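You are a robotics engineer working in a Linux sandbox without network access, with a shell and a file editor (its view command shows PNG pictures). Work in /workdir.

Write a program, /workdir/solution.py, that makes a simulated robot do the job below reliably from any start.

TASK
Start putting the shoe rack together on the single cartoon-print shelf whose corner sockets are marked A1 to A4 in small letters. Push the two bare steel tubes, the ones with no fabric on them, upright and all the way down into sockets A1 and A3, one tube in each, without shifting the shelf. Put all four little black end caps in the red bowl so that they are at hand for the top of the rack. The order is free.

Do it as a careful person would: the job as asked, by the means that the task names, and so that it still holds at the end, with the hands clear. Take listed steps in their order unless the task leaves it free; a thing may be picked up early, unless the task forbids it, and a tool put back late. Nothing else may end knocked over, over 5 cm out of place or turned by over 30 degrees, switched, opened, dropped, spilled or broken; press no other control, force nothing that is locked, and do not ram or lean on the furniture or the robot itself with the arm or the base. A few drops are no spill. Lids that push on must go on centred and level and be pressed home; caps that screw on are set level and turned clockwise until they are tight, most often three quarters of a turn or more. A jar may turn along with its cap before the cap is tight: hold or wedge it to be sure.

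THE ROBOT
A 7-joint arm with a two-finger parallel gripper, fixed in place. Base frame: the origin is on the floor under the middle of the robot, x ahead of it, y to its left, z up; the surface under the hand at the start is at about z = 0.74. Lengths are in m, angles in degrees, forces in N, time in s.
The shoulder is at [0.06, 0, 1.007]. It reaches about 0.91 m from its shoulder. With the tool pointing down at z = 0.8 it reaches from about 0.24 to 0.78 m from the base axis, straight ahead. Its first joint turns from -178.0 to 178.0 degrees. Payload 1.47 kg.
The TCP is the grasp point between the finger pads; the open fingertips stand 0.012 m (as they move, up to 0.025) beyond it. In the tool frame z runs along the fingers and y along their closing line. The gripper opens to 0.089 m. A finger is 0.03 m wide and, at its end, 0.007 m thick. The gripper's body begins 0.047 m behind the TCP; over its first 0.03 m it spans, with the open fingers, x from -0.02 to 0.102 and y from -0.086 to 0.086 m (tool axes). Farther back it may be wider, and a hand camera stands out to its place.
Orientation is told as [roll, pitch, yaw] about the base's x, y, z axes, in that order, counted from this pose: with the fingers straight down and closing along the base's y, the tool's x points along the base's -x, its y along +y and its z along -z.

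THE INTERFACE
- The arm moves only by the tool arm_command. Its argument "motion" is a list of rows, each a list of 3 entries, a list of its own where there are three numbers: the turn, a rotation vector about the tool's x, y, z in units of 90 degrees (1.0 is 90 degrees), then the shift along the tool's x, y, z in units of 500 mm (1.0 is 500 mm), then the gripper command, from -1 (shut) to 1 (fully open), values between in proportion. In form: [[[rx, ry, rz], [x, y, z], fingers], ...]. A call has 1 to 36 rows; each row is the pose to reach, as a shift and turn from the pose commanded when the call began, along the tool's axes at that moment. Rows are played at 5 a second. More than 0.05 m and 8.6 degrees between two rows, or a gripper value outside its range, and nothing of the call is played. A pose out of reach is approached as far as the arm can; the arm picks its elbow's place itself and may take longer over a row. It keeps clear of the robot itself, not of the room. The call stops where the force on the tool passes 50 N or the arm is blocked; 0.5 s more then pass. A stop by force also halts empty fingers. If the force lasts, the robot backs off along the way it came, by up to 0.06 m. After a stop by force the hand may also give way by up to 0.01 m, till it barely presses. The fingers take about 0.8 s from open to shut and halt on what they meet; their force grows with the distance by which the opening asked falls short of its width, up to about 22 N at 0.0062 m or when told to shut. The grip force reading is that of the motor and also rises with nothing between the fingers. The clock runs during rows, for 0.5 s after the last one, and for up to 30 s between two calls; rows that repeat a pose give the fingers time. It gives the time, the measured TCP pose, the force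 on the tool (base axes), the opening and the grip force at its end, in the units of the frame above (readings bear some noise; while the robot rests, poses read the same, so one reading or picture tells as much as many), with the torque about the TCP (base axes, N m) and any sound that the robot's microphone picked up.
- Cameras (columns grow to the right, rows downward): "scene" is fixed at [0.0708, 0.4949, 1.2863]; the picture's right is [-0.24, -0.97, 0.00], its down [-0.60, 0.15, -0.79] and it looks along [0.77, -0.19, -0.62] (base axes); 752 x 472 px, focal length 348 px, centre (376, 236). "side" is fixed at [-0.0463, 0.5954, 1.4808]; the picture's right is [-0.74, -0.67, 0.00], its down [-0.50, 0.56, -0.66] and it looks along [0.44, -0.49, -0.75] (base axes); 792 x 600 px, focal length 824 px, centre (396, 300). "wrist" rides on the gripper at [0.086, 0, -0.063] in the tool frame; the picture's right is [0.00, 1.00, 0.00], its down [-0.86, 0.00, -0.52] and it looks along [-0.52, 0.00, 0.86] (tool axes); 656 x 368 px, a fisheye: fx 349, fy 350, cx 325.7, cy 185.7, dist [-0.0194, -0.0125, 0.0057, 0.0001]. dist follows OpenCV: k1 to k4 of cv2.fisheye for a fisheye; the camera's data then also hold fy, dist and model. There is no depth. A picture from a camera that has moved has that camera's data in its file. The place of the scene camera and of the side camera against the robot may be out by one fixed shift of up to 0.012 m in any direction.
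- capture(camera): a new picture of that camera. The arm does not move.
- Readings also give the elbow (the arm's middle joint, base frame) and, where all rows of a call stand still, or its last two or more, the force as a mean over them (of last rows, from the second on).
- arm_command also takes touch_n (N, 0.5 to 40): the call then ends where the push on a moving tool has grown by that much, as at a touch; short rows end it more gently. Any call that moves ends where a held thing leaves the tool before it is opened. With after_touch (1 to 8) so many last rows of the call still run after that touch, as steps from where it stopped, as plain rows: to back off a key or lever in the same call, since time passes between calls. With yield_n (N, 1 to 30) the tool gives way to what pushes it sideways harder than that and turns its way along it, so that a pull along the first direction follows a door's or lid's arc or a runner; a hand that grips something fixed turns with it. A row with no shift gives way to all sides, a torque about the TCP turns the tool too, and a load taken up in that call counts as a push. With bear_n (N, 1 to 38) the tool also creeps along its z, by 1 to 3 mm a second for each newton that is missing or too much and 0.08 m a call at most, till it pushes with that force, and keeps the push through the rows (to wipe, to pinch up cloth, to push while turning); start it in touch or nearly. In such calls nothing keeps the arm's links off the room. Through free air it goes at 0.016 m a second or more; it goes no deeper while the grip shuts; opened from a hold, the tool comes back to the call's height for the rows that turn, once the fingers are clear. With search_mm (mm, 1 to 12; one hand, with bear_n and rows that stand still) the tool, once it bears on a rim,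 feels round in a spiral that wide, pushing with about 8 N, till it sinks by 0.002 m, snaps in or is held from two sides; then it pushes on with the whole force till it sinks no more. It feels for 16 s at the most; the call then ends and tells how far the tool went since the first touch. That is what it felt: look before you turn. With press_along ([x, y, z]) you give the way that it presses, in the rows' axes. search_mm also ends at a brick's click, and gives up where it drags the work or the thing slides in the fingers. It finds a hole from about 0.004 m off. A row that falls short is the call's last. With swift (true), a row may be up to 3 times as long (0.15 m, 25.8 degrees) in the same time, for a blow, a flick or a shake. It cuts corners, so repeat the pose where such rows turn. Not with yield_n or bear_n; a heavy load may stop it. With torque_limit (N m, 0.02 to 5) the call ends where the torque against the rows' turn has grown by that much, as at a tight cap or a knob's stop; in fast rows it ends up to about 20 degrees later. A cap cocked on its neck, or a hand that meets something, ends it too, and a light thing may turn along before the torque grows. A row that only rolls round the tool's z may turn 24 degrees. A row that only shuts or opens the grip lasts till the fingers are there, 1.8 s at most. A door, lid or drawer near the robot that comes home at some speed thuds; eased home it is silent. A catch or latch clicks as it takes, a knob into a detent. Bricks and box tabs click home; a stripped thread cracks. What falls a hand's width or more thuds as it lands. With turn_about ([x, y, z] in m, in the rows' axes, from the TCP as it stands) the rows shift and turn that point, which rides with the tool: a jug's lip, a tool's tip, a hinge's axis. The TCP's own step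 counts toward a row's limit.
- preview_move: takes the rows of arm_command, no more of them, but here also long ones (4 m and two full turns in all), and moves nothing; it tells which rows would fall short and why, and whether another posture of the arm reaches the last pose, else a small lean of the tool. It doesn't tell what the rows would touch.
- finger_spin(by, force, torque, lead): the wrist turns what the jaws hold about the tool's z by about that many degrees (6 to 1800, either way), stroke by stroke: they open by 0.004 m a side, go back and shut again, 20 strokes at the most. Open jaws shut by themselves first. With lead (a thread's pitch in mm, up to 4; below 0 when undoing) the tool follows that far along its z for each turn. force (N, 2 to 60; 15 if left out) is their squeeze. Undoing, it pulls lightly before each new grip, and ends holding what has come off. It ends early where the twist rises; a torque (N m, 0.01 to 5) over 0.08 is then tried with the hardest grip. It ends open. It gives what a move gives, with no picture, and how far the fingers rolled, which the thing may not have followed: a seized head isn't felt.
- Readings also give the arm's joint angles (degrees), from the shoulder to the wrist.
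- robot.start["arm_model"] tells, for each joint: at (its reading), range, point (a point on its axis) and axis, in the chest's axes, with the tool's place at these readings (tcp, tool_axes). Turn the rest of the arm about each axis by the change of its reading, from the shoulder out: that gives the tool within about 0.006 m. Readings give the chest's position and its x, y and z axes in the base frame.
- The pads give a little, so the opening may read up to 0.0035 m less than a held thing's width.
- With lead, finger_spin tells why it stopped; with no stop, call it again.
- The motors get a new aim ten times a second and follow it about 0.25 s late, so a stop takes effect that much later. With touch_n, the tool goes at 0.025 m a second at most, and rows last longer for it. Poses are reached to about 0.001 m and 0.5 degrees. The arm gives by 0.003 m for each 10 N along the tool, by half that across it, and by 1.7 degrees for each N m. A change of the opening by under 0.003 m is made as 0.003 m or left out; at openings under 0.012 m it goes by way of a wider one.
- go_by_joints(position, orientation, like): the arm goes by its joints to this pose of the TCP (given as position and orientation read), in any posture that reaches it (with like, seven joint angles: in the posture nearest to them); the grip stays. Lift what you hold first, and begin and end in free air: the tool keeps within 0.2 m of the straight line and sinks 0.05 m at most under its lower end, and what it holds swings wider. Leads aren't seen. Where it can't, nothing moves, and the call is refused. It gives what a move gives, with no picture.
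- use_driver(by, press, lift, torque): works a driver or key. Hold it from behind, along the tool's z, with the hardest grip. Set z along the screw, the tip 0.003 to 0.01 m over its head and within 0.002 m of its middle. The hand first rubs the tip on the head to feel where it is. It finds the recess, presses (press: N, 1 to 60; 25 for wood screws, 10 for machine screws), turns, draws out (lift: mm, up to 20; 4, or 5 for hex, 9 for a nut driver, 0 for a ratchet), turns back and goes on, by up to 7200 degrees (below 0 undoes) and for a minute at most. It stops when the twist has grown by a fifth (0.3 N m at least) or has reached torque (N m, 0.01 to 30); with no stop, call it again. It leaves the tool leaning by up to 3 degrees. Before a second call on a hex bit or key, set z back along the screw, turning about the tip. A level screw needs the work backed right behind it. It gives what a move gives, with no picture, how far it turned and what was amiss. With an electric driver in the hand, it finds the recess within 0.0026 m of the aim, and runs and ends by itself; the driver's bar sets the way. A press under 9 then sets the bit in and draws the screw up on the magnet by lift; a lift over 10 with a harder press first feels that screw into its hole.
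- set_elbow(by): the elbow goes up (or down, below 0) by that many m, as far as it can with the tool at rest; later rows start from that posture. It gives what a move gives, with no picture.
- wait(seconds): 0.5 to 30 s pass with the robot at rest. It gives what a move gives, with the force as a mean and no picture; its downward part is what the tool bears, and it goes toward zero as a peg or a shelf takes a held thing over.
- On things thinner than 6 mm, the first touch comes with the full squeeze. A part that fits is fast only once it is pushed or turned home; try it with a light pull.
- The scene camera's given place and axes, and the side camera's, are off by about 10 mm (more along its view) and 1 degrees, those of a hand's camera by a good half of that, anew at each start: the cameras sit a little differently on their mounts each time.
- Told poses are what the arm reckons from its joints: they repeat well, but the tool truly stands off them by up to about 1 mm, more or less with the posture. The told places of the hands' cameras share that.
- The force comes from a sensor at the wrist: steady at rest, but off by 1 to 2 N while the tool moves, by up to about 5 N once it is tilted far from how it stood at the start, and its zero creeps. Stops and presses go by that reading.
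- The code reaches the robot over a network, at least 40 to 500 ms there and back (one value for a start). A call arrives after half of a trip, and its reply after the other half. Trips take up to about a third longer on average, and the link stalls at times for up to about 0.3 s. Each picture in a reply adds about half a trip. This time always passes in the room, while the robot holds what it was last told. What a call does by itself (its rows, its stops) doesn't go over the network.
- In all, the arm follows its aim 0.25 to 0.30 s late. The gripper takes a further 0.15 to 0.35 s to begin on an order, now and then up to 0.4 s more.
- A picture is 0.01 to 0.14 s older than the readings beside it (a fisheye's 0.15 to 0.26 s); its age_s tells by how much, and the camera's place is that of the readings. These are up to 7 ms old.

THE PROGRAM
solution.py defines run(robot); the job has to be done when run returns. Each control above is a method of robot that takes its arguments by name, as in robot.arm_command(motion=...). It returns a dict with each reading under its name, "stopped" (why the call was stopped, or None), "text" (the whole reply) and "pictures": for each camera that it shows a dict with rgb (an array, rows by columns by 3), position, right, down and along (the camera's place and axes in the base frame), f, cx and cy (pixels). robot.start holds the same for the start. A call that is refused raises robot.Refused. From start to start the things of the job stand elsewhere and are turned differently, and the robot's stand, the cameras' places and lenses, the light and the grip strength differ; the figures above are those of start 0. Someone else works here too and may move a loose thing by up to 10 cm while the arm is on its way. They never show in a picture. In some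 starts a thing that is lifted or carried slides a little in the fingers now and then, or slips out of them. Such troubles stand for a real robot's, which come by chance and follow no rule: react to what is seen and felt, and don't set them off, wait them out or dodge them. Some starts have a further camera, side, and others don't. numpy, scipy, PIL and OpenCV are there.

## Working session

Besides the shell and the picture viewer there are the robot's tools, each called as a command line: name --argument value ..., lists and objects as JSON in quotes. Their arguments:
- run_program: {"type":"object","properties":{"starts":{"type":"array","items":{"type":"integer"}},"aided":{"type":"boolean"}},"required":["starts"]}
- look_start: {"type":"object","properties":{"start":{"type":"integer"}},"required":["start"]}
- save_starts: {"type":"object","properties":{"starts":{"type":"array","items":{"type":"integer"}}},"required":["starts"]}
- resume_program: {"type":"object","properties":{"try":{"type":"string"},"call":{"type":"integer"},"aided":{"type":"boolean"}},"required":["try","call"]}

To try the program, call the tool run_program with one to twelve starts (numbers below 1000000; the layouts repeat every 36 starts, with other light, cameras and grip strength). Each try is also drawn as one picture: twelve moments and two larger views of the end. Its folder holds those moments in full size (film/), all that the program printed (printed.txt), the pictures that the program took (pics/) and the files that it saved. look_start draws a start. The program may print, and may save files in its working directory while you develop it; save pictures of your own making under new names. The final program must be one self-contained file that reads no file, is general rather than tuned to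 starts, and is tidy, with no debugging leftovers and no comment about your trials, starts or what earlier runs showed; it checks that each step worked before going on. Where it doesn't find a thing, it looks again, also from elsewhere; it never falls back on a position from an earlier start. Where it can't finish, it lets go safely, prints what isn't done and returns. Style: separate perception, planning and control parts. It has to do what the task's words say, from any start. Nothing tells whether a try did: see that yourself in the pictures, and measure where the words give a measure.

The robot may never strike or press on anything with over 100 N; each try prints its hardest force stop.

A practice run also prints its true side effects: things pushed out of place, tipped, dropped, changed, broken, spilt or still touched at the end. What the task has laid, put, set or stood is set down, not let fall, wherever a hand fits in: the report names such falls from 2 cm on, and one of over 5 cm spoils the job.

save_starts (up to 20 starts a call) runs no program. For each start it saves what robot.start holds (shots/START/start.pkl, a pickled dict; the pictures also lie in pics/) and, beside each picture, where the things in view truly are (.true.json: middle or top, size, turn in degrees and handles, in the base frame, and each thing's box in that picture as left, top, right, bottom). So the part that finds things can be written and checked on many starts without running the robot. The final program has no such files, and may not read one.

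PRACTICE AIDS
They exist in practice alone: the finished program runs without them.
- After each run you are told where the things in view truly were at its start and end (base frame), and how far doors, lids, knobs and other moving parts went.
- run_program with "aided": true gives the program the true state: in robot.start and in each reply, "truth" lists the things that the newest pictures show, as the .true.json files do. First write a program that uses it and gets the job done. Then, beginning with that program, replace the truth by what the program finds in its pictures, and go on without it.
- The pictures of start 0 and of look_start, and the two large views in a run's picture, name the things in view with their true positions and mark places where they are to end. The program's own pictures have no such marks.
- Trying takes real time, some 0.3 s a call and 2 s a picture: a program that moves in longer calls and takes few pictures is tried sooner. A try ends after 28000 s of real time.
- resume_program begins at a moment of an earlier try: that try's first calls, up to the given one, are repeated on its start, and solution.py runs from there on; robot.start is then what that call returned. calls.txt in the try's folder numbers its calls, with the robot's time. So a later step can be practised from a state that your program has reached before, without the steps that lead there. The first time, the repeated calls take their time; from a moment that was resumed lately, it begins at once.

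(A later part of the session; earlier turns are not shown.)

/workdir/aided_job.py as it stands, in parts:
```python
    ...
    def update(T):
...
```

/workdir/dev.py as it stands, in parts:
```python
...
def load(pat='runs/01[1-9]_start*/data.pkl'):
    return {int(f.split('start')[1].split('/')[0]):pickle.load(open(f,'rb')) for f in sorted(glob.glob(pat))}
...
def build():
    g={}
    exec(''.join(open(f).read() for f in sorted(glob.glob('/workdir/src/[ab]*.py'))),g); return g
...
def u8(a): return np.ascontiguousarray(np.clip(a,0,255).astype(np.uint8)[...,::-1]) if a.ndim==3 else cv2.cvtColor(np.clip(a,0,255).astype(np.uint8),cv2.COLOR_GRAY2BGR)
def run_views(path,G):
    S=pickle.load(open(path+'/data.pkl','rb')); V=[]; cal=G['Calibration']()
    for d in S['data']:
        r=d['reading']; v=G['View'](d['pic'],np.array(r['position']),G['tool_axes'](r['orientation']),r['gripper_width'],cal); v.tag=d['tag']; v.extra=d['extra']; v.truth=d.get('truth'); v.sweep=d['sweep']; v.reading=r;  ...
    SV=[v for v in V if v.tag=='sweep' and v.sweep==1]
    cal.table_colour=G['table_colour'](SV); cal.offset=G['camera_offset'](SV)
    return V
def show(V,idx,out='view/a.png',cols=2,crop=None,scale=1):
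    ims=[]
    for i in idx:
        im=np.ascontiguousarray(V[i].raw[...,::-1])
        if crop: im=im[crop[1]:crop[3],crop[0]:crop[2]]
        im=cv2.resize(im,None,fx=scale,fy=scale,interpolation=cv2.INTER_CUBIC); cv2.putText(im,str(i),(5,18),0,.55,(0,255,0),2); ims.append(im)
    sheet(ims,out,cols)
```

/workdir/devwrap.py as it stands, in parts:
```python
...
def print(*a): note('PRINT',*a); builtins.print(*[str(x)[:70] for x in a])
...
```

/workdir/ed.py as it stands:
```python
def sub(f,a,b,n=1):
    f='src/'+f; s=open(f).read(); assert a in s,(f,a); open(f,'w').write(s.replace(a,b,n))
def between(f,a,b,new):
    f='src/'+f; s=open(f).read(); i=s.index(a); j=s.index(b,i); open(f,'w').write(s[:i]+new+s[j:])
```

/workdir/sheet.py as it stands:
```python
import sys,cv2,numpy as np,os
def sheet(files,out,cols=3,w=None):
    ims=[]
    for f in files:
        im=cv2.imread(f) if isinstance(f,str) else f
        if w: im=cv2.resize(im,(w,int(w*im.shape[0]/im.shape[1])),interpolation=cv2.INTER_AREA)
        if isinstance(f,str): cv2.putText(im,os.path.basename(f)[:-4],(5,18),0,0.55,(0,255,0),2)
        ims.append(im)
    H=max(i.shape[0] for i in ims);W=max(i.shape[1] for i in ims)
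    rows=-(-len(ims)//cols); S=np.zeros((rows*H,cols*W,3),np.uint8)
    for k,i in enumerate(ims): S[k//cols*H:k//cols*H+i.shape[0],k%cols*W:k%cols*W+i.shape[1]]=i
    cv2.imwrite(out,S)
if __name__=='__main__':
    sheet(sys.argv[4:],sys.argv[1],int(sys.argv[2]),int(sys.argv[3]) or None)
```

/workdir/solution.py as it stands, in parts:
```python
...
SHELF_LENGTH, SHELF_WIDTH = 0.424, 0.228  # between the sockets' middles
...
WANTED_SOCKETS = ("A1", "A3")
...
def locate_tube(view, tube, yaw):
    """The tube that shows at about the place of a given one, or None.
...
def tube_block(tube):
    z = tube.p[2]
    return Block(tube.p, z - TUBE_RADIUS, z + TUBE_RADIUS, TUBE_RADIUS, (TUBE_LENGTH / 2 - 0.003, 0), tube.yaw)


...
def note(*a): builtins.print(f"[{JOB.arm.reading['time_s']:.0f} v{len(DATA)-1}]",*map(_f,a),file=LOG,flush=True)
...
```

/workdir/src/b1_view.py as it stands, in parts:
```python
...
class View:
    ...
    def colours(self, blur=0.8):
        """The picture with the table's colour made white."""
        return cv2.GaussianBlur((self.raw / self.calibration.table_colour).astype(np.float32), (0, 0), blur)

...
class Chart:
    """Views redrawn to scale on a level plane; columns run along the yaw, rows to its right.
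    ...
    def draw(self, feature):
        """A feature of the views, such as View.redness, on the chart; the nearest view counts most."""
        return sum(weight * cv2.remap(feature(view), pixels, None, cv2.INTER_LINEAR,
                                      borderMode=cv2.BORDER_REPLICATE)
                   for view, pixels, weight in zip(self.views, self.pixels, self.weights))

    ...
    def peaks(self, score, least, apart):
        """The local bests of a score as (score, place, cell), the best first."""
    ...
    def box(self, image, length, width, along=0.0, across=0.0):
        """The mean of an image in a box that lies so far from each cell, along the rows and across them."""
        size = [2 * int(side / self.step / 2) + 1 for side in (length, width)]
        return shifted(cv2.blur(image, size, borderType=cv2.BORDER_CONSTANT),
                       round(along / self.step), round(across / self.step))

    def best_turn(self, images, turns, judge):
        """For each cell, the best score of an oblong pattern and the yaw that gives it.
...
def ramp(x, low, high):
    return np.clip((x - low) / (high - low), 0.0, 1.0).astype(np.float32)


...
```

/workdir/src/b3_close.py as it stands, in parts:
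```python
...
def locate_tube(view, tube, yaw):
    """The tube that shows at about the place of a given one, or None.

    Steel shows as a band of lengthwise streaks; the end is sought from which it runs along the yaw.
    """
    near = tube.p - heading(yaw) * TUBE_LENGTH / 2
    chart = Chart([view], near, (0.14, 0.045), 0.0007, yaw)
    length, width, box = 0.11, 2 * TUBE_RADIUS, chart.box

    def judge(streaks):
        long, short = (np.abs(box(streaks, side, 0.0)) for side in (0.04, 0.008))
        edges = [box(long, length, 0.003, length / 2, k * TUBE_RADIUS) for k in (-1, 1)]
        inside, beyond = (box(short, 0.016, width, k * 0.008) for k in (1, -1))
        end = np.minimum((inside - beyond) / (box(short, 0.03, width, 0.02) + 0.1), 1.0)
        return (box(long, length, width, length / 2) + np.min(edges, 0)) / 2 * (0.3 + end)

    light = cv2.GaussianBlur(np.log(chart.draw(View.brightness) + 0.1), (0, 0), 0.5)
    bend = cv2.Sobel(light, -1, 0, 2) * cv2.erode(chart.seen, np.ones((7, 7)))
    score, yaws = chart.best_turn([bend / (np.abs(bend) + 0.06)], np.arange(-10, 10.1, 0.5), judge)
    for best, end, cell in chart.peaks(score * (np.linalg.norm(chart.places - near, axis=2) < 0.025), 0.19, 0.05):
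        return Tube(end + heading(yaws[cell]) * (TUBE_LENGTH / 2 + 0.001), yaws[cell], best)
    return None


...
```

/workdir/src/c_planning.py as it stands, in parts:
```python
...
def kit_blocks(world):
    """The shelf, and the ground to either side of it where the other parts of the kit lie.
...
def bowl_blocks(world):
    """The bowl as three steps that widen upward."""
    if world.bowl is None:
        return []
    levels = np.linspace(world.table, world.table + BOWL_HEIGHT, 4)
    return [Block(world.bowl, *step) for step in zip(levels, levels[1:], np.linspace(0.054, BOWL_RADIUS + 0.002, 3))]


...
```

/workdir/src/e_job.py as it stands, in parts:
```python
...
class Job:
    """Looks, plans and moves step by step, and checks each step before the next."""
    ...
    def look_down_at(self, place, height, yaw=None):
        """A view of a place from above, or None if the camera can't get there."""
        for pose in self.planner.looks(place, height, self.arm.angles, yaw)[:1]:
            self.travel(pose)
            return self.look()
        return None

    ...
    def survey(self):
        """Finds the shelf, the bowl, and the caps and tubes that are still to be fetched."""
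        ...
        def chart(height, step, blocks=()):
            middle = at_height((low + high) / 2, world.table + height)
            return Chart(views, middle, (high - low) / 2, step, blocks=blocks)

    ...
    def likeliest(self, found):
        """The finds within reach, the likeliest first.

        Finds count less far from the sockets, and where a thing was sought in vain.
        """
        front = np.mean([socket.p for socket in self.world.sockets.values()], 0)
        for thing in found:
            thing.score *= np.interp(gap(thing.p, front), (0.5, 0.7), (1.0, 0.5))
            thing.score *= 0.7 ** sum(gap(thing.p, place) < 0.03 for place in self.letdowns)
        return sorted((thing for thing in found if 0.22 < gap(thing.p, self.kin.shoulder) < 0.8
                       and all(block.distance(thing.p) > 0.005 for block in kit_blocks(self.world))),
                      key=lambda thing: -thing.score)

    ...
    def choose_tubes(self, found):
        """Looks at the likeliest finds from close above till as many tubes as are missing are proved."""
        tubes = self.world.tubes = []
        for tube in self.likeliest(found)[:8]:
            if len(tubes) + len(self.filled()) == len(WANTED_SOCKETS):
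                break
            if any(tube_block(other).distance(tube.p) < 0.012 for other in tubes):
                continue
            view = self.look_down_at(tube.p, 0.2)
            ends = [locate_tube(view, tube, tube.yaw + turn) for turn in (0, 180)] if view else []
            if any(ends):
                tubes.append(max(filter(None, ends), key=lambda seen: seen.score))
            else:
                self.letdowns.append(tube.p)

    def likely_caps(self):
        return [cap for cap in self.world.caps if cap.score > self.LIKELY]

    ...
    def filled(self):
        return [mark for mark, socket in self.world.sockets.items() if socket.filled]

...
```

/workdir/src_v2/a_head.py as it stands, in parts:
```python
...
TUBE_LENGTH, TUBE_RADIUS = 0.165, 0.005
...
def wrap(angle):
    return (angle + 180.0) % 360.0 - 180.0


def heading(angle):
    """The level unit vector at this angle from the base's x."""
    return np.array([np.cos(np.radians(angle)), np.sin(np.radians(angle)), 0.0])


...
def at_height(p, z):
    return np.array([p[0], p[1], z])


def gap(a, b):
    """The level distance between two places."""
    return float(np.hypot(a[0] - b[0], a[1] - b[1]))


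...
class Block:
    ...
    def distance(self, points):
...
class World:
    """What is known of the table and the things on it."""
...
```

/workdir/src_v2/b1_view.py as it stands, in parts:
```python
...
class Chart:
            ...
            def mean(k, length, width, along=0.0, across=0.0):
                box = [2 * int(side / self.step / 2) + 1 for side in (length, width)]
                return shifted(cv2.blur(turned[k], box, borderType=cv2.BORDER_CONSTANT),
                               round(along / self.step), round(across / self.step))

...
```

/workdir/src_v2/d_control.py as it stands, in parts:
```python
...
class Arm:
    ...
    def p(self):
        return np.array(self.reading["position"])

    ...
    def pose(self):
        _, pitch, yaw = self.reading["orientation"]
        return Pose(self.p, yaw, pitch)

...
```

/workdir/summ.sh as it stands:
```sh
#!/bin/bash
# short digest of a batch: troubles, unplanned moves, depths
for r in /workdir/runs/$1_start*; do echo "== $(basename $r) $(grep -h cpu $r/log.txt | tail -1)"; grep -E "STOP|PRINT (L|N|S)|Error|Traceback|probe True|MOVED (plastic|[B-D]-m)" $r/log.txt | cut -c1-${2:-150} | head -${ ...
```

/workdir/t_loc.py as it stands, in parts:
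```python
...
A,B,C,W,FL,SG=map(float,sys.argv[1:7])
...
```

run_program --starts '[37,53,41,52]' --aided true

```text
start 37: the program ran to its end; ended at 551 s after 335 calls; force stops 0; side effects: none; picture: runs/025_start37/film.png
truly, at the start (base frame, m): short steel tube middle [0.375, 0.34, 0.745], turned 55.0 degrees; socket marked A1 top [0.626, 0.392, 0.76], turned 50.0 degrees; short steel tube middle [0.346, 0.174, 0.745], turned 133.0 degrees; socket marked A3 top [0.302, 0.664, 0.76], turned 50.0 degrees; end cap middle [0.261, 0.471, 0.748], turned 133.0 degrees; plastic bowl middle [0.63, 0.195, 0.764], turned -180.0 degrees; end cap middle [0.234, 0.36, 0.748], turned -106.0 degrees; end cap middle [0.315, 0.569, 0.748], turned 113.0 degrees; end cap middle [0.216, 0.488, 0.748], turned -48.0 degrees
truly, at the end (base frame, m): short steel tube middle [0.625, 0.392, 0.842], turned 21.0 degrees; socket marked A1 top [0.624, 0.391, 0.76], turned 50.0 degrees; short steel tube middle [0.301, 0.664, 0.842], turned 95.0 degrees; socket marked A3 top [0.301, 0.664, 0.76], turned 50.0 degrees; end cap middle [0.645, 0.181, 0.752], turned 83.0 degrees; plastic bowl middle [0.63, 0.195, 0.764], turned -180.0 degrees; end cap middle [0.645, 0.212, 0.752], turned 174.0 degrees; end cap middle [0.616, 0.21, 0.752], turned 63.0 degrees; end cap middle [0.616, 0.182, 0.752], turned -158.0 degrees; B-marked shoe rack shelf middle [0.92, 0.475, 0.835], turned -37.0 degrees; C-marked shoe rack shelf middle [0.908, 0.484, 0.797], turned -37.0 degrees; D-marked shoe rack shelf middle [0.92, 0.475, 0.759], turned -37.0 degrees; A-marked shoe rack shelf middle [0.536, 0.615, 0.759], turned 50.0 degrees; empty fabric panel middle [0.996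, 0.136, 0.744], its own corners [[0.859, 0.124, 0.74], [0.917, 0.026, 0.741], [1.128, 0.153, 0.74], [1.07, 0.25, 0.74]], 100% lying open
Looking again, as the cap has moved.
Done: the tubes stand in A1 and A3 and the caps are in the bowl.

start 53: the program ran to its end; ended at 886 s after 586 calls; force stops 0; side effects: none; picture: runs/025_start53/film.png
truly, at the start (base frame, m): short steel tube middle [0.385, 0.064, 0.745], turned 50.0 degrees; socket marked A1 top [0.67, 0.034, 0.76], turned 5.0 degrees; short steel tube middle [0.396, 0.213, 0.745], turned 23.0 degrees; socket marked A3 top [0.633, 0.456, 0.76], turned 5.0 degrees; end cap middle [0.445, 0.281, 0.748], turned 179.0 degrees; plastic bowl middle [0.469, -0.104, 0.764], turned 157.0 degrees; end cap middle [0.405, 0.301, 0.748], turned 118.0 degrees; end cap middle [0.451, 0.339, 0.748], turned -166.0 degrees; end cap middle [0.356, 0.408, 0.748], turned 109.0 degrees
truly, at the end (base frame, m): short steel tube middle [0.668, 0.036, 0.842], turned 23.0 degrees; socket marked A1 top [0.668, 0.036, 0.76], turned 5.0 degrees; short steel tube middle [0.635, 0.459, 0.842], turned 44.0 degrees; socket marked A3 top [0.634, 0.458, 0.76], turned 5.0 degrees; end cap middle [0.483, -0.117, 0.752], turned 129.0 degrees; plastic bowl middle [0.469, -0.104, 0.764], turned 157.0 degrees; end cap middle [0.455, -0.115, 0.752], turned 51.0 degrees; end cap middle [0.482, -0.088, 0.752], turned 136.0 degrees; end cap middle [0.454, -0.086, 0.752], turned 39.0 degrees; empty fabric panel middle [0.75, -0.408, 0.744], its own corners [[0.645, -0.32, 0.74], [0.616, -0.43, 0.741], [0.855, -0.49, 0.74], [0.884, -0.381, 0.74]], 100% lying open; B-marked shoe rack shelf middle [0.936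, -0.115, 0.835], turned -82.0 degrees; C-marked shoe rack shelf middle [0.934, -0.1, 0.797], turned -82.0 degrees
Looking again, as the move was stopped: stopped in row 5: the held thi
Looking again, as the move was stopped: stopped in row 7: the held thi
Looking again, as the move was stopped: stopped in row 6: the held thi
Looking again, as no cap shows at its place.
Looking again, as no tube shows at its place.
Done: the tubes stand in A1 and A3 and the caps are in the bowl.

start 41: the program ran to its end; ended at 415 s after 287 calls; force stops 0; side effects: none; picture: runs/025_start41/film.png
truly, at the start (base frame, m): short steel tube middle [0.49, 0.371, 0.745], turned 135.0 degrees; socket marked A1 top [0.697, 0.321, 0.76], turned 50.0 degrees; short steel tube middle [0.436, 0.214, 0.745], turned 72.0 degrees; socket marked A3 top [0.373, 0.593, 0.76], turned 50.0 degrees; end cap middle [0.356, 0.384, 0.748], turned -95.0 degrees; plastic bowl middle [0.594, 0.161, 0.764], turned 101.0 degrees; end cap middle [0.172, 0.349, 0.748], turned -125.0 degrees; end cap middle [0.254, 0.528, 0.748], turned 40.0 degrees; end cap middle [0.163, 0.492, 0.748], turned -19.0 degrees
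truly, at the end (base frame, m): short steel tube middle [0.695, 0.318, 0.842], turned -6.0 degrees; socket marked A1 top [0.695, 0.318, 0.76], turned 50.0 degrees; short steel tube middle [0.371, 0.59, 0.842], turned -73.0 degrees; socket marked A3 top [0.371, 0.59, 0.76], turned 50.0 degrees; end cap middle [0.609, 0.146, 0.752], turned -166.0 degrees; plastic bowl middle [0.594, 0.162, 0.764], turned 101.0 degrees; end cap middle [0.58, 0.174, 0.752], turned 174.0 degrees; end cap middle [0.58, 0.147, 0.752], turned -10.0 degrees; end cap middle [0.609, 0.176, 0.752], turned -79.0 degrees; A-marked shoe rack shelf middle [0.606, 0.541, 0.759], turned 50.0 degrees; B-marked shoe rack shelf middle [0.991, 0.404, 0.835], turned -37.0 degrees; C-marked shoe rack shelf middle [0.979, 0.413, 0.797], turned -37.0 degrees; D-marked shoe rack shelf middle [0.991, 0.404, 0.759], turned -37.0 degrees
Done: the tubes stand in A1 and A3 and the caps are in the bowl.

start 52: the program ran to its end; ended at 442 s after 286 calls; force stops 0; side effects: none; picture: runs/025_start52/film.png
truly, at the start (base frame, m): short steel tube middle [0.567, 0.32, 0.745], turned -63.0 degrees; socket marked A1 top [0.67, 0.034, 0.76], turned 5.0 degrees; short steel tube middle [0.433, 0.224, 0.745], turned -158.0 degrees; socket marked A3 top [0.633, 0.456, 0.76], turned 5.0 degrees; end cap middle [0.502, 0.379, 0.748], turned 137.0 degrees; plastic bowl middle [0.512, -0.015, 0.764], turned 30.0 degrees; end cap middle [0.482, 0.284, 0.748], turned 172.0 degrees; end cap middle [0.597, 0.463, 0.748], turned -87.0 degrees; end cap middle [0.463, 0.482, 0.748], turned -104.0 degrees; A-marked shoe rack shelf middle [0.765, 0.255, 0.759], turned 5.0 degrees
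truly, at the end (base frame, m): short steel tube middle [0.669, 0.036, 0.842], turned -168.0 degrees; socket marked A1 top [0.668, 0.036, 0.76], turned 5.0 degrees; short steel tube middle [0.633, 0.457, 0.842], turned 46.0 degrees; socket marked A3 top [0.633, 0.457, 0.76], turned 5.0 degrees; end cap middle [0.497, 0.001, 0.752], turned 37.0 degrees; plastic bowl middle [0.512, -0.015, 0.764], turned 30.0 degrees; end cap middle [0.526, -0.026, 0.752], turned 141.0 degrees; end cap middle [0.498, -0.028, 0.752], turned -157.0 degrees; end cap middle [0.527, 0.0, 0.752], turned -153.0 degrees; A-marked shoe rack shelf middle [0.764, 0.256, 0.759], turned 5.0 degrees; B-marked shoe rack shelf middle [0.936, -0.115, 0.835], turned -82.0 degrees; C-marked shoe rack shelf middle [0.934, -0.1, 0.797], turned -82.0 degrees; D-marked shoe rack shelf middle [0.936, -0.115, 0.759], turned -82.0 degrees
Done: the tubes stand in A1 and A3 and the caps are in the bowl.
```

```bash
cd /workdir; ./summ.sh 025; grep -hE "A1:|locate_tube" runs/025*/log.txt | cut -c1-120; grep -nE "MOVED|PRINT|STOP|likeliest" runs/025_start53/log.txt | cut -c1-190
```

```text
== 025_start37 [551 v57] cpu 54.1550
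[231 v25] PRINT Looking again, as the cap has moved.
-0.0024 -0.0023 -0.0019 -0.0022 
== 025_start41 [415 v45] cpu 34.2932
-0.0010 -0.0007 -0.0008 -0.0013 
== 025_start52 [442 v45] cpu 35.6557
-0.0026 -0.0031 -0.0013 -0.0013 
== 025_start53 [886 v109] cpu 155.7703
[149 v19] STOP call 101 arm_command stopped in row 5: the held thing left the tool; the commande [404.3 298.9 810.4] [0.1, -0.1, -0.3] 0.0000 
[150 v19] PRINT Looking again, as the move was stopped: stopped in row 5: the held thing left the tool; the commanded pose is now the measured one.
[244 v32] STOP call 162 arm_command stopped in row 7: the held thing left the tool; the commande [403.3 300.2 835.1] [0.1, 0.0, -0.3] 0.0000 
[245 v32] PRINT Looking again, as the move was stopped: stopped in row 7: the held thing left the tool; the commanded pose is now the measured one.
[342 v45] STOP call 226 arm_command stopped in row 6: the held thing left the tool; the commande [414.2 308.6 822.5] [0.1, 0.1, -0.4] 0.0000 
[344 v45] PRINT Looking again, as the move was stopped: stopped in row 6: the held thing left the tool; the commanded pose is now the measured one.
[435 v58] PRINT Looking again, as no cap shows at its place.
[718 v90] PRINT Looking again, as no tube shows at its place.
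-0.0014 -0.0012 -0.0026 -0.0029 
[49 v7] A1:0.97 A2:0.89 A3:0.88 A4:0.82
[56 v8] A1:0.91 A2:0.92 A3:0.97 A4:0.85
[84 v10] locate_tube 0.3403 [-0.6 -0.9  0. ] 0.0000 err [0.2 1.9]
[84 v10] locate_tube 0.3642 [-1.6 -1.   0. ] 0.0000 err [-0.7  1.9]
[88 v11] locate_tube 0.4005 [-7.1 -6.7  0. ] -1.5000 err [0.8 2.2]
[88 v11] locate_tube 0.5592 [-5.9 -7.2  0. ] -3.0000 err [1.9 1.6]
[304 v34] locate_tube 0.4105 [-2.4 -2.2  0. ] 0.0000 err [-0.6  0.2]
[304 v34] locate_tube 0.3928 [-1.3  0.6  0. ] 0.0000 err [0.6 2.9]
[308 v35] locate_tube 0.4042 [-4.6 -7.2  0. ] -1.0000 err [0.2 1.2]
[308 v35] locate_tube 0.6079 [  4.5 -15.6   0. ] -2.5000 err [ 9.4 -7.2]
[367 v40] locate_tube 0.5025 [0.2 0.2 0. ] 0.0000 err [-0.4  0.4]
[370 v41] locate_tube 0.6154 [ 0.7 -0.2  0. ] 0.0000 err [0.3 0.3]
[458 v48] locate_tube 0.4150 [-11.6  11.6   0. ] 0.0000 err [-2.2  4.4]
[461 v49] locate_tube 0.3850 [ 2.7 -1.9  0. ] 0.0000 err [0.5 2.5]
[465 v50] locate_tube 0.4525 [ 1.7 -0.9  0. ] 0.0000 err [2.2 1.6]
[41 v7] A1:0.97 A2:0.90 A3:0.89 A4:0.81
[47 v8] A1:0.91 A2:0.92 A3:0.96 A4:0.82
[73 v10] locate_tube 0.5500 [3.9 1.4 0. ] -3.5000 err [-1.4 -0.7]
[73 v10] locate_tube 0.6047 [14.4 -9.4  0. ] -3.0000 err [  9.1 -11.6]
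[77 v11] locate_tube 0.4122 [ 2.8 -0.6  0. ] 0.0000 err [-0.5  0.3]
[77 v11] locate_tube 0.4955 [ 3.  -4.2  0. ] 0.0000 err [-0.3 -3.4]
[248 v28] locate_tube 0.5457 [-11.7  10.7   0. ] 0.0000 err [-2.6 -0.9]
[250 v29] locate_tube 0.5399 [ 1.2 -1.2  0. ] 0.0000 err [-1.4 -2.1]
[254 v30] locate_tube 0.5375 [-0.8  1.8  0. ] 0.0000 err [-2.1 -0.3]
[335 v37] locate_tube 0.4662 [-0.1  1.8  0. ] 0.0000 err [-0.4 -1.6]
[338 v38] locate_tube 0.5560 [-1.7 -0.6  0. ] 0.0000 err [-2.1 -2.2]
[51 v8] A1:0.96 A2:0.89 A3:0.89 A4:0.82
[58 v9] A1:0.92 A2:0.92 A3:0.97 A4:0.83
[88 v11] locate_tube 0.4741 [ 0.8 -1.6  0. ] 0.0000 err [-1. -1.]
[88 v11] locate_tube 0.4852 [0.1 1.3 0. ] 0.0000 err [-1.7  1.9]
[92 v12] locate_tube 0.4494 [1.1 1.9 0. ] 0.5000 err [-0.7  2.6]
[92 v12] locate_tube 0.4097 [2.1 1.5 0. ] 0.5000 err [0.3 2.1]
[262 v29] locate_tube 0.4985 [ 2.3 -1.5  0. ] 0.0000 err [0.7 0.4]
[265 v30] locate_tube 0.5261 [-2.4  0.   0. ] 0.0000 err [-1.7  0.4]
[360 v37] locate_tube 0.4546 [ 1.7 -1.6  0. ] 0.0000 err [1. 1.]
[364 v38] locate_tube 0.5057 [-1.7 -0.7  0. ] 0.0000 err [-0.7  0.3]
[55 v9] A1:0.96 A2:0.87 A3:0.87 A4:0.82
[61 v10] A1:0.91 A2:0.92 A3:0.97 A4:0.80
[92 v12] locate_tube 0.4224 [-4.3 -2.8  0. ] -4.0000 err [-1.8  0.7]
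[92 v12] locate_tube 0.4934 [-5.9 -5.4  0. ] -3.5000 err [-3.3 -1.9]
[95 v13] locate_tube 0.3864 [2.3 2.5 0. ] 0.0000 err [-2.2  1.1]
[95 v13] locate_tube 0.4174 [4.5 1.2 0. ] 0.0000 err [ 0.1 -0.2]
[219 v29] locate_tube 0.4578 [-3.8 -3.7  0. ] -1.0000 err [-1.6 -0.6]
[219 v29] locate_tube 0.5196 [-2.8 -3.5  0. ] 0.0000 err [-0.5 -0.3]
[226 v30] locate_tube None
[226 v30] locate_tube 0.2837 [ 5.1 -2.2  0. ] 7.5000 err [204.4 175.9]
[322 v42] locate_tube 0.3906 [-7.3  0.2  0. ] -4.5000 err [-1.6  0.3]
[322 v42] locate_tube 0.4838 [-10.7  -3.6   0. ] -4.0000 err [-4.9 -3.5]
[325 v43] locate_tube 0.3713 [-0.7  0.6  0. ] 2.0000 err [-1.9 -0.3]
[325 v43] locate_tube 0.4275 [2.1 1.5 0. ] 1.5000 err [0.9 0.6]
[424 v56] locate_tube 0.4249 [-5.1 -1.4  0. ] -4.0000 err [-0.8  0.8]
[424 v56] locate_tube 0.4983 [-5.4 -2.2  0. ] -4.5000 err [-1.1  0. ]
[427 v57] locate_tube 0.3598 [5.5 4.  0. ] 0.0000 err [-1.3  1.2]
[427 v57] locate_tube 0.4479 [7.  2.4 0. ] 0.0000 err [ 0.3 -0.4]
[503 v68] locate_tube 0.4030 [-4.2 -0.3  0. ] -4.0000 err [-2.3  0.8]
[503 v68] locate_tube 0.4808 [-6.4 -2.4  0. ] -4.0000 err [-4.4 -1.4]
[510 v69] locate_tube None
[510 v69] locate_tube 0.2919 [ 4.9 -3.2  0. ] 6.0000 err [203.9 174.9]
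[636 v82] locate_tube 0.5657 [5.1 0.7 0. ] 0.0000 err [ 0.7 -0.7]
[640 v83] locate_tube 0.5765 [-0.8  0.1  0. ] 0.0000 err [-0.1 -0.6]
[718 v90] locate_tube None
[800 v100] locate_tube 0.3442 [4.9 3.5 0. ] 2.5000 err [-0.3  1.1]
[800 v100] locate_tube 0.4378 [5.2 3.4 0. ] 1.5000 err [0.  0.9]
[808 v101] locate_tube 0.3566 [ 1.7 -1.6  0. ] 0.0000 err [ 1.8 -0.6]
[811 v102] locate_tube 0.4810 [-0.4 -0.2  0. ] 0.0000 err [ 1.4 -0.8]
10:[68 v11] likeliest [(0.99, [354, 410]), (0.99, [404, 302]), (0.98, [444, 282]), (0.98, [450, 340]), (0.31, [374, 634]), (0.3, [302, 238])]
11:[68 v11] likeliest [(0.54, [388, 68]), (0.47, [392, 212]), (0.39, [600, 92]), (0.39, [596, 420]), (0.38, [598, 224]), (0.38, [598, 204])]
23:[128 v17] MOVED end cap [ 483. -117.  752.] call 87 arm_command [ 481.6 -117.8  837.7]
27:[149 v19] STOP call 101 arm_command stopped in row 5: the held thing left the tool; the commande [404.3 298.9 810.4] [0.1, -0.1, -0.3] 0.0000 
28:[150 v19] PRINT Looking again, as the move was stopped: stopped in row 5: the held thing left the tool; the commanded pose is now the measured one.
32:[201 v28] likeliest [(0.99, [401, 301]), (0.99, [447, 339]), (0.99, [353, 407]), (0.64, [751, -5]), (0.3, [303, 143]), (0.3, [627, -419])]
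33:[201 v28] likeliest [(0.61, [387, 67]), (0.42, [595, 391]), (0.42, [303, 535]), (0.4, [597, 85]), (0.4, [597, 105]), (0.38, [415, 221])]
41:[244 v32] MOVED end cap [412. 309. 746.] call 162 arm_command [403.3 300.2 835.1]
42:[244 v32] STOP call 162 arm_command stopped in row 7: the held thing left the tool; the commande [403.3 300.2 835.1] [0.1, 0.0, -0.3] 0.0000 
43:[245 v32] PRINT Looking again, as the move was stopped: stopped in row 7: the held thing left the tool; the commanded pose is now the measured one.
47:[299 v41] likeliest [(0.99, [355, 408]), (0.98, [451, 340]), (0.96, [413, 312]), (0.34, [627, -420]), (0.3, [303, 316]), (0.28, [305, 248])]
48:[299 v41] likeliest [(0.63, [391, 64]), (0.44, [395, 212]), (0.39, [601, 74]), (0.39, [601, 92]), (0.37, [597, 438]), (0.36, [597, 456])]
56:[342 v45] MOVED end cap [396. 285. 752.] call 226 arm_command [414.2 308.6 822.5]
57:[342 v45] STOP call 226 arm_command stopped in row 6: the held thing left the tool; the commande [414.2 308.6 822.5] [0.1, 0.1, -0.4] 0.0000 
58:[344 v45] PRINT Looking again, as the move was stopped: stopped in row 6: the held thing left the tool; the commanded pose is now the measured one.
59:[344 v45] MOVED end cap [382. 281. 748.] call 227 arm_command [413.9 308.4 822.9]
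63:[402 v55] likeliest [(0.99, [353, 408]), (0.99, [381, 282]), (0.99, [449, 340]), (0.32, [303, 236]), (0.3, [627, -420]), (0.29, [303, 214])]
64:[402 v55] likeliest [(0.52, [389, 66]), (0.49, [389, 210]), (0.41, [599, 76]), (0.4, [599, 92]), (0.38, [597, 224]), (0.38, [599, 112])]
69:[431 v57] MOVED end cap [440. 313. 748.] call 282 go_by_joints [380.9 281.7 829.4]
71:[435 v58] PRINT Looking again, as no cap shows at its place.
75:[485 v67] likeliest [(0.98, [353, 407]), (0.91, [437, 313]), (0.9, [449, 339]), (0.64, [751, -5]), (0.29, [305, -149]), (0.29, [627, -419])]
76:[485 v67] likeliest [(0.61, [387, 65]), (0.42, [595, 391]), (0.42, [303, 535]), (0.39, [597, 85]), (0.39, [597, 105]), (0.37, [597, 27])]
88:[546 v73] MOVED end cap [ 455. -115.  752.] call 358 arm_command [ 456.6 -116.3  838. ]
96:[585 v77] MOVED end cap [482. -88. 752.] call 384 arm_command [484.6 -89.1 838.5]
104:[624 v81] MOVED end cap [454. -86. 752.] call 411 arm_command [456.3 -86.7 838.5]
119:[688 v89] MOVED short ste [667.  36. 842.] call 460 arm_command [647.8  45.4 856.5]
122:[702 v89] MOVED short ste [669.  36. 842.] call 468 arm_command [672.7  33.  948.8]
126:[718 v90] PRINT Looking again, as no tube shows at its place.
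130:[774 v99] likeliest [(0.33, [629, -419]), (0.3, [305, 271]), (0.3, [303, 317]), (0.29, [305, 249]), (0.19, [305, -317]), (0.17, [305, -281])]
131:[774 v99] likeliest [(0.54, [391, 211]), (0.39, [601, 75]), (0.38, [601, 93]), (0.37, [597, 421]), (0.37, [597, 439]), (0.36, [599, 219])]
148:[856 v108] MOVED short ste [634. 457. 843.] call 569 arm_command [609.6 455.7 858.6]
151:[870 v108] MOVED short ste [635. 459. 842.] call 577 arm_command [628.3 455.9 947.2]
156:[886 v109] PRINT Done: the tubes stand in A1 and A3 and the caps are in the bowl.
```

```bash
cd /workdir; python3 -c "
from dev import *
G=build(); globals().update(G)
V=run_views('runs/025_start53',G); A=run_views('runs/025_start37',G); B=run_views('runs/025_start41',G)
show([V[30],A[35],B[10],V[13]],[0,1,2,3],'view/a.png',2)
W=[v for v in V if v.tag=='sweep' and v.sweep==2]
C=Chart(W,np.array([.55,.1,.745]),(.55,.3),.001,-90)
cv2.imwrite('view/b.png',u8(np.dstack([C.draw(lambda v:v.colours()[...,k]) for k in range(3)])*200)[::-1])
"
```

```text
(no output)
```

View /workdir/view/a.png

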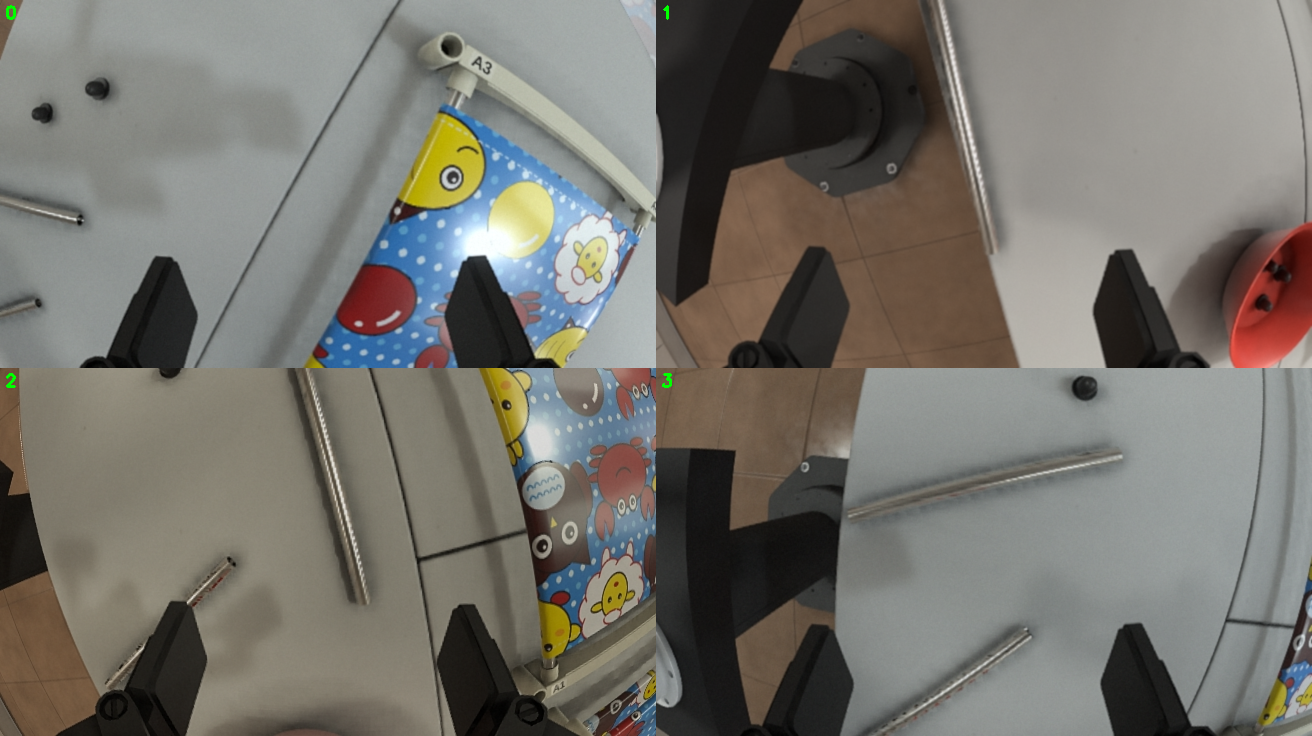

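View /workdir/view/b.png

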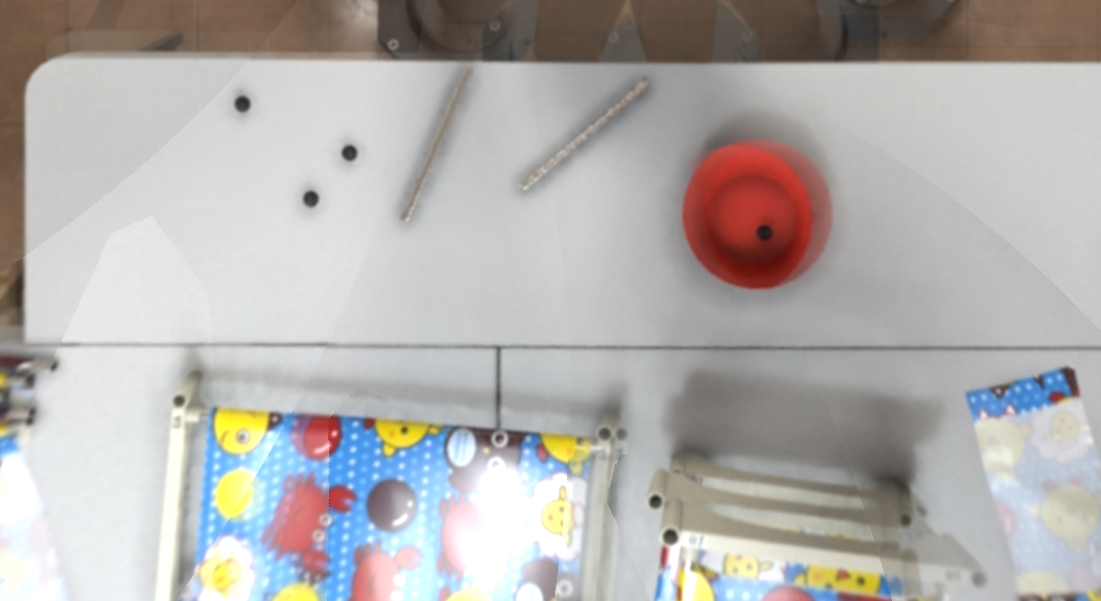

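```bash
cd /workdir; python3 - <<'E'
from ed import *
sub('b3_close.py','def judge(streaks):','def judge(streaks, seen):')
sub('b3_close.py','''        return (box(long, length, width, length / 2) + np.min(edges, 0)) / 2 * (0.3 + end)
''','''        band = (box(long, length, width, length / 2) + np.min(edges, 0)) / 2
        return band * (0.3 + end) * ramp(box(seen, 0.03, width), 0.8, 1.0)
''')
sub('b3_close.py','''    bend = cv2.Sobel(light, -1, 0, 2) * cv2.erode(chart.seen, np.ones((7, 7)))
    score, yaws = chart.best_turn([bend / (np.abs(bend) + 0.06)], np.arange(-10, 10.1, 0.5), judge)
''','''    seen = cv2.erode(chart.seen, np.ones((7, 7)))
    bend = cv2.Sobel(light, -1, 0, 2) * seen
    score, yaws = chart.best_turn([bend / (np.abs(bend) + 0.06), seen], np.arange(-10, 10.1, 0.5), judge)
''')
sub('e_job.py','''            view = self.look_down_at(tube.p, 0.2)
''','''            across = min(tube.yaw + 90, tube.yaw - 90, key=lambda yaw: abs(wrap(yaw - self.arm.pose.yaw)))
            view = self.look_down_at(tube.p, 0.2, across)
''')
E
cat > t_sweepset.py <<'E'
# charts of every recorded sweep, for tuning the survey's finders
from dev import *
G={}; exec(''.join(open(f).read() for f in sorted(glob.glob('/workdir/src/[abc]*.py'))),G); globals().update(G)
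out=[]
for path in sorted(glob.glob('runs/013_start*')+glob.glob('runs/017_start*')+glob.glob('runs/02[3-9]_start*')):
    V=run_views(path,G)
    allT=[t for v in V for t in v.truth or []]
    a=[t for t in allT if 'A1' in t['name']][0]; mid=np.array(a['top'])+.212*heading(a['yaw']+90)+.114*heading(a['yaw'])
    for n in sorted({v.sweep for v in V if v.tag=='sweep'}):
        W=[v for v in V if v.tag=='sweep' and v.sweep==n]
        T=list({(t['name'],tuple(t.get('centre',t.get('top')))):t for v in W for t in v.truth}.values())
        tubes=[t for t in T if 'short' in t['name'] and t['tilt']<10]
        if not tubes: continue
        w=World(); w.shelf=(mid,a['yaw']); w.bowl=at_height([t for t in T if 'bowl' in t['name']][0]['centre'],.788)
        C=Chart(W,np.array([.42,.15,.745]),(.4,.62),.002,blocks=bowl_blocks(w)+kit_blocks(w))
        ok=np.array([b.distance(C.places)>.005 for b in kit_blocks(w)]).all(0)&(np.linalg.norm(C.places[...,:2]-[.06,0],axis=2)>.22)&(np.linalg.norm(C.places[...,:2]-[.06,0],axis=2)<.8)
        out.append(dict(name=f'{path[5:]}/{n}',tubes=tubes,ok=ok,seen=C.seen,front=mid-.114*heading(a['yaw']),**{k:C.draw(getattr(View,k)) for k in ('roughness','bareness','blueness','brightness','ground')}))
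C.views=C.pixels=C.weights=None
pickle.dump((out,C.__dict__),open('/tmp/sweepset.pkl','wb')); print(len(out))
E
python3 t_sweepset.py
```

```text
56
```

```bash
cd /workdir; cat > t_ft.py <<'E'
from dev import *
import sys,time
G=build(); globals().update(G)
D,cd=pickle.load(open('/tmp/sweepset.pkl','rb')); chart=Chart.__new__(Chart); chart.__dict__.update(cd)
def new(d):
    length, width, box = TUBE_LENGTH, 0.012, chart.box
    def judge(light, seen, bare, blue):
        bend = cv2.Sobel(light, -1, 0, 2, ksize=1) * seen
        streaks = np.abs(box(bend / (np.abs(bend) + C), 0.014, 0.0))
        band = np.minimum(box(streaks, 0.0, 0.006, 0.0, -W), box(streaks, 0.0, 0.006, 0.0, W)) + U * (1 - seen)
        thirds = np.array([box(band, length / 3, 0.0, k * length / 3) for k in (-1, 0, 1)])
        ends = np.array([box(streaks+ U*(1-seen), 0.03, width, k * (length / 2 + 0.02)) for k in (-1, 1)])
        flanks = np.array([box(bare, length, 0.01, 0.0, k * 0.02) for k in (-1, 1)])
        strip = (thirds.min(0) + thirds.mean(0)) / 2 - E*ends.mean(0)
        return 2*strip * (flanks.max(0) + flanks.mean(0)) / 2 * (1 - ramp(box(blue, length, 0.02), 0.03, 0.1))
    return chart.best_turn([np.log(d['brightness']+.1), cv2.erode(d['seen'],np.ones((5,5))), d['bareness'], d['blueness']], range(0,180,3), judge)
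def old(d):
    length, width, box = TUBE_LENGTH, 0.014, chart.box
    def judge(rough, bare, blue):
        thirds = np.array([box(rough, length / 3, width, k * length / 3) for k in (-1, 0, 1)])
        ends = np.array([box(rough, 0.03, width, k * (length / 2 + 0.02)) for k in (-1, 1)])
        flanks = np.array([box(bare, length, 0.01, 0.0, k * 0.02) for k in (-1, 1)])
        strip = (thirds.min(0) + thirds.mean(0)) / 2 - ends.mean(0)
        return strip * (flanks.max(0) + flanks.mean(0)) / 2 * (1 - ramp(box(blue, length, 0.02), 0.03, 0.1))
    return chart.best_turn([d['roughness']+.5*(1-d['seen']),d['bareness'], d['blueness']], range(0,180,3), judge)
f=old if sys.argv[1]=='old' else new
if f is new: C,W,U,E=map(float,sys.argv[1:5])
rows=[]; errs=[]
for d in D:
    score,yaws=f(d); P=chart.peaks(score*d['ok'],.05,.014)
    P=[(s*np.interp(gap(p,d['front']),(.5,.7),(1,.5)),p,c) for s,p,c in P]
    tr=[]
    for t in d['tubes']:
        m=[(s,gap(p,t['centre'])*1e3,abs(wrap(2*(yaws[c]-t['yaw']))/2)) for s,p,c in P if gap(p,t['centre'])<.03]
        tr.append(max(m) if m else (0,0,0)); errs.append(tr[-1][1:])
    fa=max([(s,tuple((p[:2]*1e3).round())) for s,p,c in P if all(gap(p,t['centre'])>.05 for t in d['tubes'])])
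    rows.append((min(tr)[0]/fa[0],min(tr)[0],fa[0],d['name'],[int(x) for x in fa[1]]))
rows.sort(); print(sys.argv[1:],'median ratio %.2f'%np.median([r[0] for r in rows]),'err max',np.sort(errs,0)[-3:].T.ravel())
for r in rows[:5]: print('  %.2f %.2f %.2f'%r[:3],*r[3:])
E
export OMP_NUM_THREADS=1; time (python3 t_ft.py old >/tmp/o1 & python3 t_ft.py 0.08 0.004 0.25 1 > /tmp/o2; wait); cat /tmp/o1 /tmp/o2
```

```text
['old'] median ratio 1.47 err max [15.6 25.6 25.6  6.   7.   7. ]
  0.84 0.35 0.42 025_start53/5 [304, 534]
  0.87 0.36 0.42 024_start17/2 [600, 84]
  0.89 0.37 0.42 025_start53/2 [304, 534]
  0.93 0.37 0.40 024_start17/1 [598, 410]
  0.96 0.51 0.54 024_start37/2 [214, 706]
['0.08', '0.004', '0.25', '1'] median ratio 1.63 err max [11.7 11.7 12.2  3.   3.   3. ]
  0.79 0.21 0.26 025_start53/1 [760, 28]
  0.79 0.24 0.31 025_start53/3 [306, 526]
  0.82 0.21 0.25 024_start37/3 [672, 424]
  0.97 0.23 0.24 025_start37/2 [670, 424]
  0.97 0.21 0.21 024_start17/1 [506, 628]
real	5m27.016s
user	8m13.063s
sys	1m27.877s
```

```bash
cd /workdir; python3 - <<'E'
s=open('t_ft.py').read()
a=s.index('def new(d)'); b=s.index('def old(d)')
s=s[:a]+'''def new(d):
    length, width, box = TUBE_LENGTH, 0.014, chart.box
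    def judge(rough, bare, blue):
        thirds = np.array([box(rough, length / 3, width, k * length / 3) for k in (-1, 0, 1)])
        ends = np.array([box(rough, 0.03, width, k * (length / 2 + 0.02)) for k in (-1, 1)])
        flanks = np.array([box(bare, length, 0.01, 0.0, k * 0.02) for k in (-1, 1)])
        strip = (thirds.min(0) + thirds.mean(0)) / 2 - C*ends.mean(0) - W*ends.min(0)
        return strip * (flanks.max(0) + flanks.mean(0)) / 2 * (1 - ramp(box(blue, length, 0.02), 0.03, 0.1))
    return chart.best_turn([d['roughness']+U*(1-d['seen']),d['bareness'], d['blueness']], range(0,180,3), judge)
'''+s[b:]
open('t_ft.py','w').write(s)
E
export OMP_NUM_THREADS=1 OPENCV_FOR_THREADS_NUM=1 MALLOC_MMAP_THRESHOLD_=100000000 MALLOC_TRIM_THRESHOLD_=1000000000; time (python3 t_ft.py 0.5 1 0.5 1 >/tmp/o1 & python3 t_ft.py 0.6 0.6 0.5 1 > /tmp/o2; wait); cat /tmp/o1 /tmp/o2
```

```text
['0.5', '1', '0.5', '1'] median ratio 1.48 err max [16.1 16.1 17.1  3.   4.   4. ]
  0.86 0.51 0.60 024_start37/2 [758, 258]
  0.90 0.53 0.58 025_start37/2 [208, 710]
  0.96 0.50 0.52 024_start37/1 [216, 706]
  0.99 0.51 0.51 025_start37/1 [216, 706]
  0.99 0.43 0.43 024_start17/2 [600, 84]
['0.6', '0.6', '0.5', '1'] median ratio 1.47 err max [14.6 16.1 16.1  3.   4.   4. ]
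  0.90 0.51 0.57 024_start37/2 [758, 258]
  0.93 0.53 0.56 025_start37/2 [214, 706]
  0.95 0.41 0.43 024_start17/2 [600, 84]
  0.97 0.42 0.43 025_start53/2 [304, 534]
  0.98 0.50 0.51 024_start37/1 [216, 706]
real	3m40.963s
user	7m7.017s
sys	0m1.168s
```

```bash
cd /workdir; python3 - <<'E'
from ed import *
sub('b2_find.py','strip = (thirds.min(0) + thirds.mean(0)) / 2 - ends.mean(0)','strip = (thirds.min(0) + thirds.mean(0)) / 2 - 0.6 * (ends.min(0) + ends.mean(0))')
sub('e_job.py','''        Finds count less far from the sockets, and where a thing was sought in vain.
        """
        front = np.mean([socket.p for socket in self.world.sockets.values()], 0)
        for thing in found:
            thing.score *= np.interp(gap(thing.p, front), (0.5, 0.7), (1.0, 0.5))
''','''        Finds count less far from the shelf's front or behind it, and where a thing was sought in vain.
        """
        middle, inward = self.world.shelf
        front = middle - heading(inward) * SHELF_WIDTH / 2
        for thing in found:
            thing.score *= np.interp(gap(thing.p, front), (0.5, 0.7), (1.0, 0.5))
            thing.score *= np.interp((thing.p - front) @ heading(inward), (0.0, 0.05), (1.0, 0.5))
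''')
between('e_job.py','        tubes = self.world.tubes = []','    def likely_caps','''        tubes, found = [], self.likeliest(found)
        self.world.tubes = tubes
        for _ in range(6):
            if not found or len(tubes) + len(self.filled()) == len(WANTED_SOCKETS):
                return
            tube = found[0]
            across = min(tube.yaw + 90, tube.yaw - 90, key=lambda yaw: abs(wrap(yaw - self.arm.pose.yaw)))
            view = self.look_down_at(tube.p, 0.2, across)
            ends = [locate_tube(view, tube, tube.yaw + turn) for turn in (0, 180)] if view else []
            if any(ends):
                tubes.append(max(filter(None, ends), key=lambda seen: seen.score))
            else:
                self.letdowns.append(tube.p)
            found = [other for other in found
                     if tube_block(tube).distance(other.p) > 0.01 or abs(wrap(2 * (other.yaw - tube.yaw))) > 40]

''')
E
cat > scen_tubes.py <<'E'

def _choose(self,found):
    found=self.likeliest(found); self.world.tubes=[]
    for _ in range(7):
        if not found: break
        tube=found[0]
        across = min(tube.yaw + 90, tube.yaw - 90, key=lambda yaw: abs(wrap(yaw - self.arm.pose.yaw)))
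        view=self.look_down_at(tube.p,.2,across); note('CAND',tube.score,tube.p,tube.yaw)
        if view:
            DATA[-1]['extra']['cand']=(tube.p,tube.yaw)
            [locate_tube(view, tube, tube.yaw + turn) for turn in (0, 180)]
        found = [other for other in found if tube_block(tube).distance(other.p) > 0.01 or abs(wrap(2 * (other.yaw - tube.yaw))) > 40]
Job.choose_tubes=_choose
Job.work=lambda self:self.survey()
E
./mk.sh; cat scen_tubes.py >> solution.py
```

```text
(no output)
```

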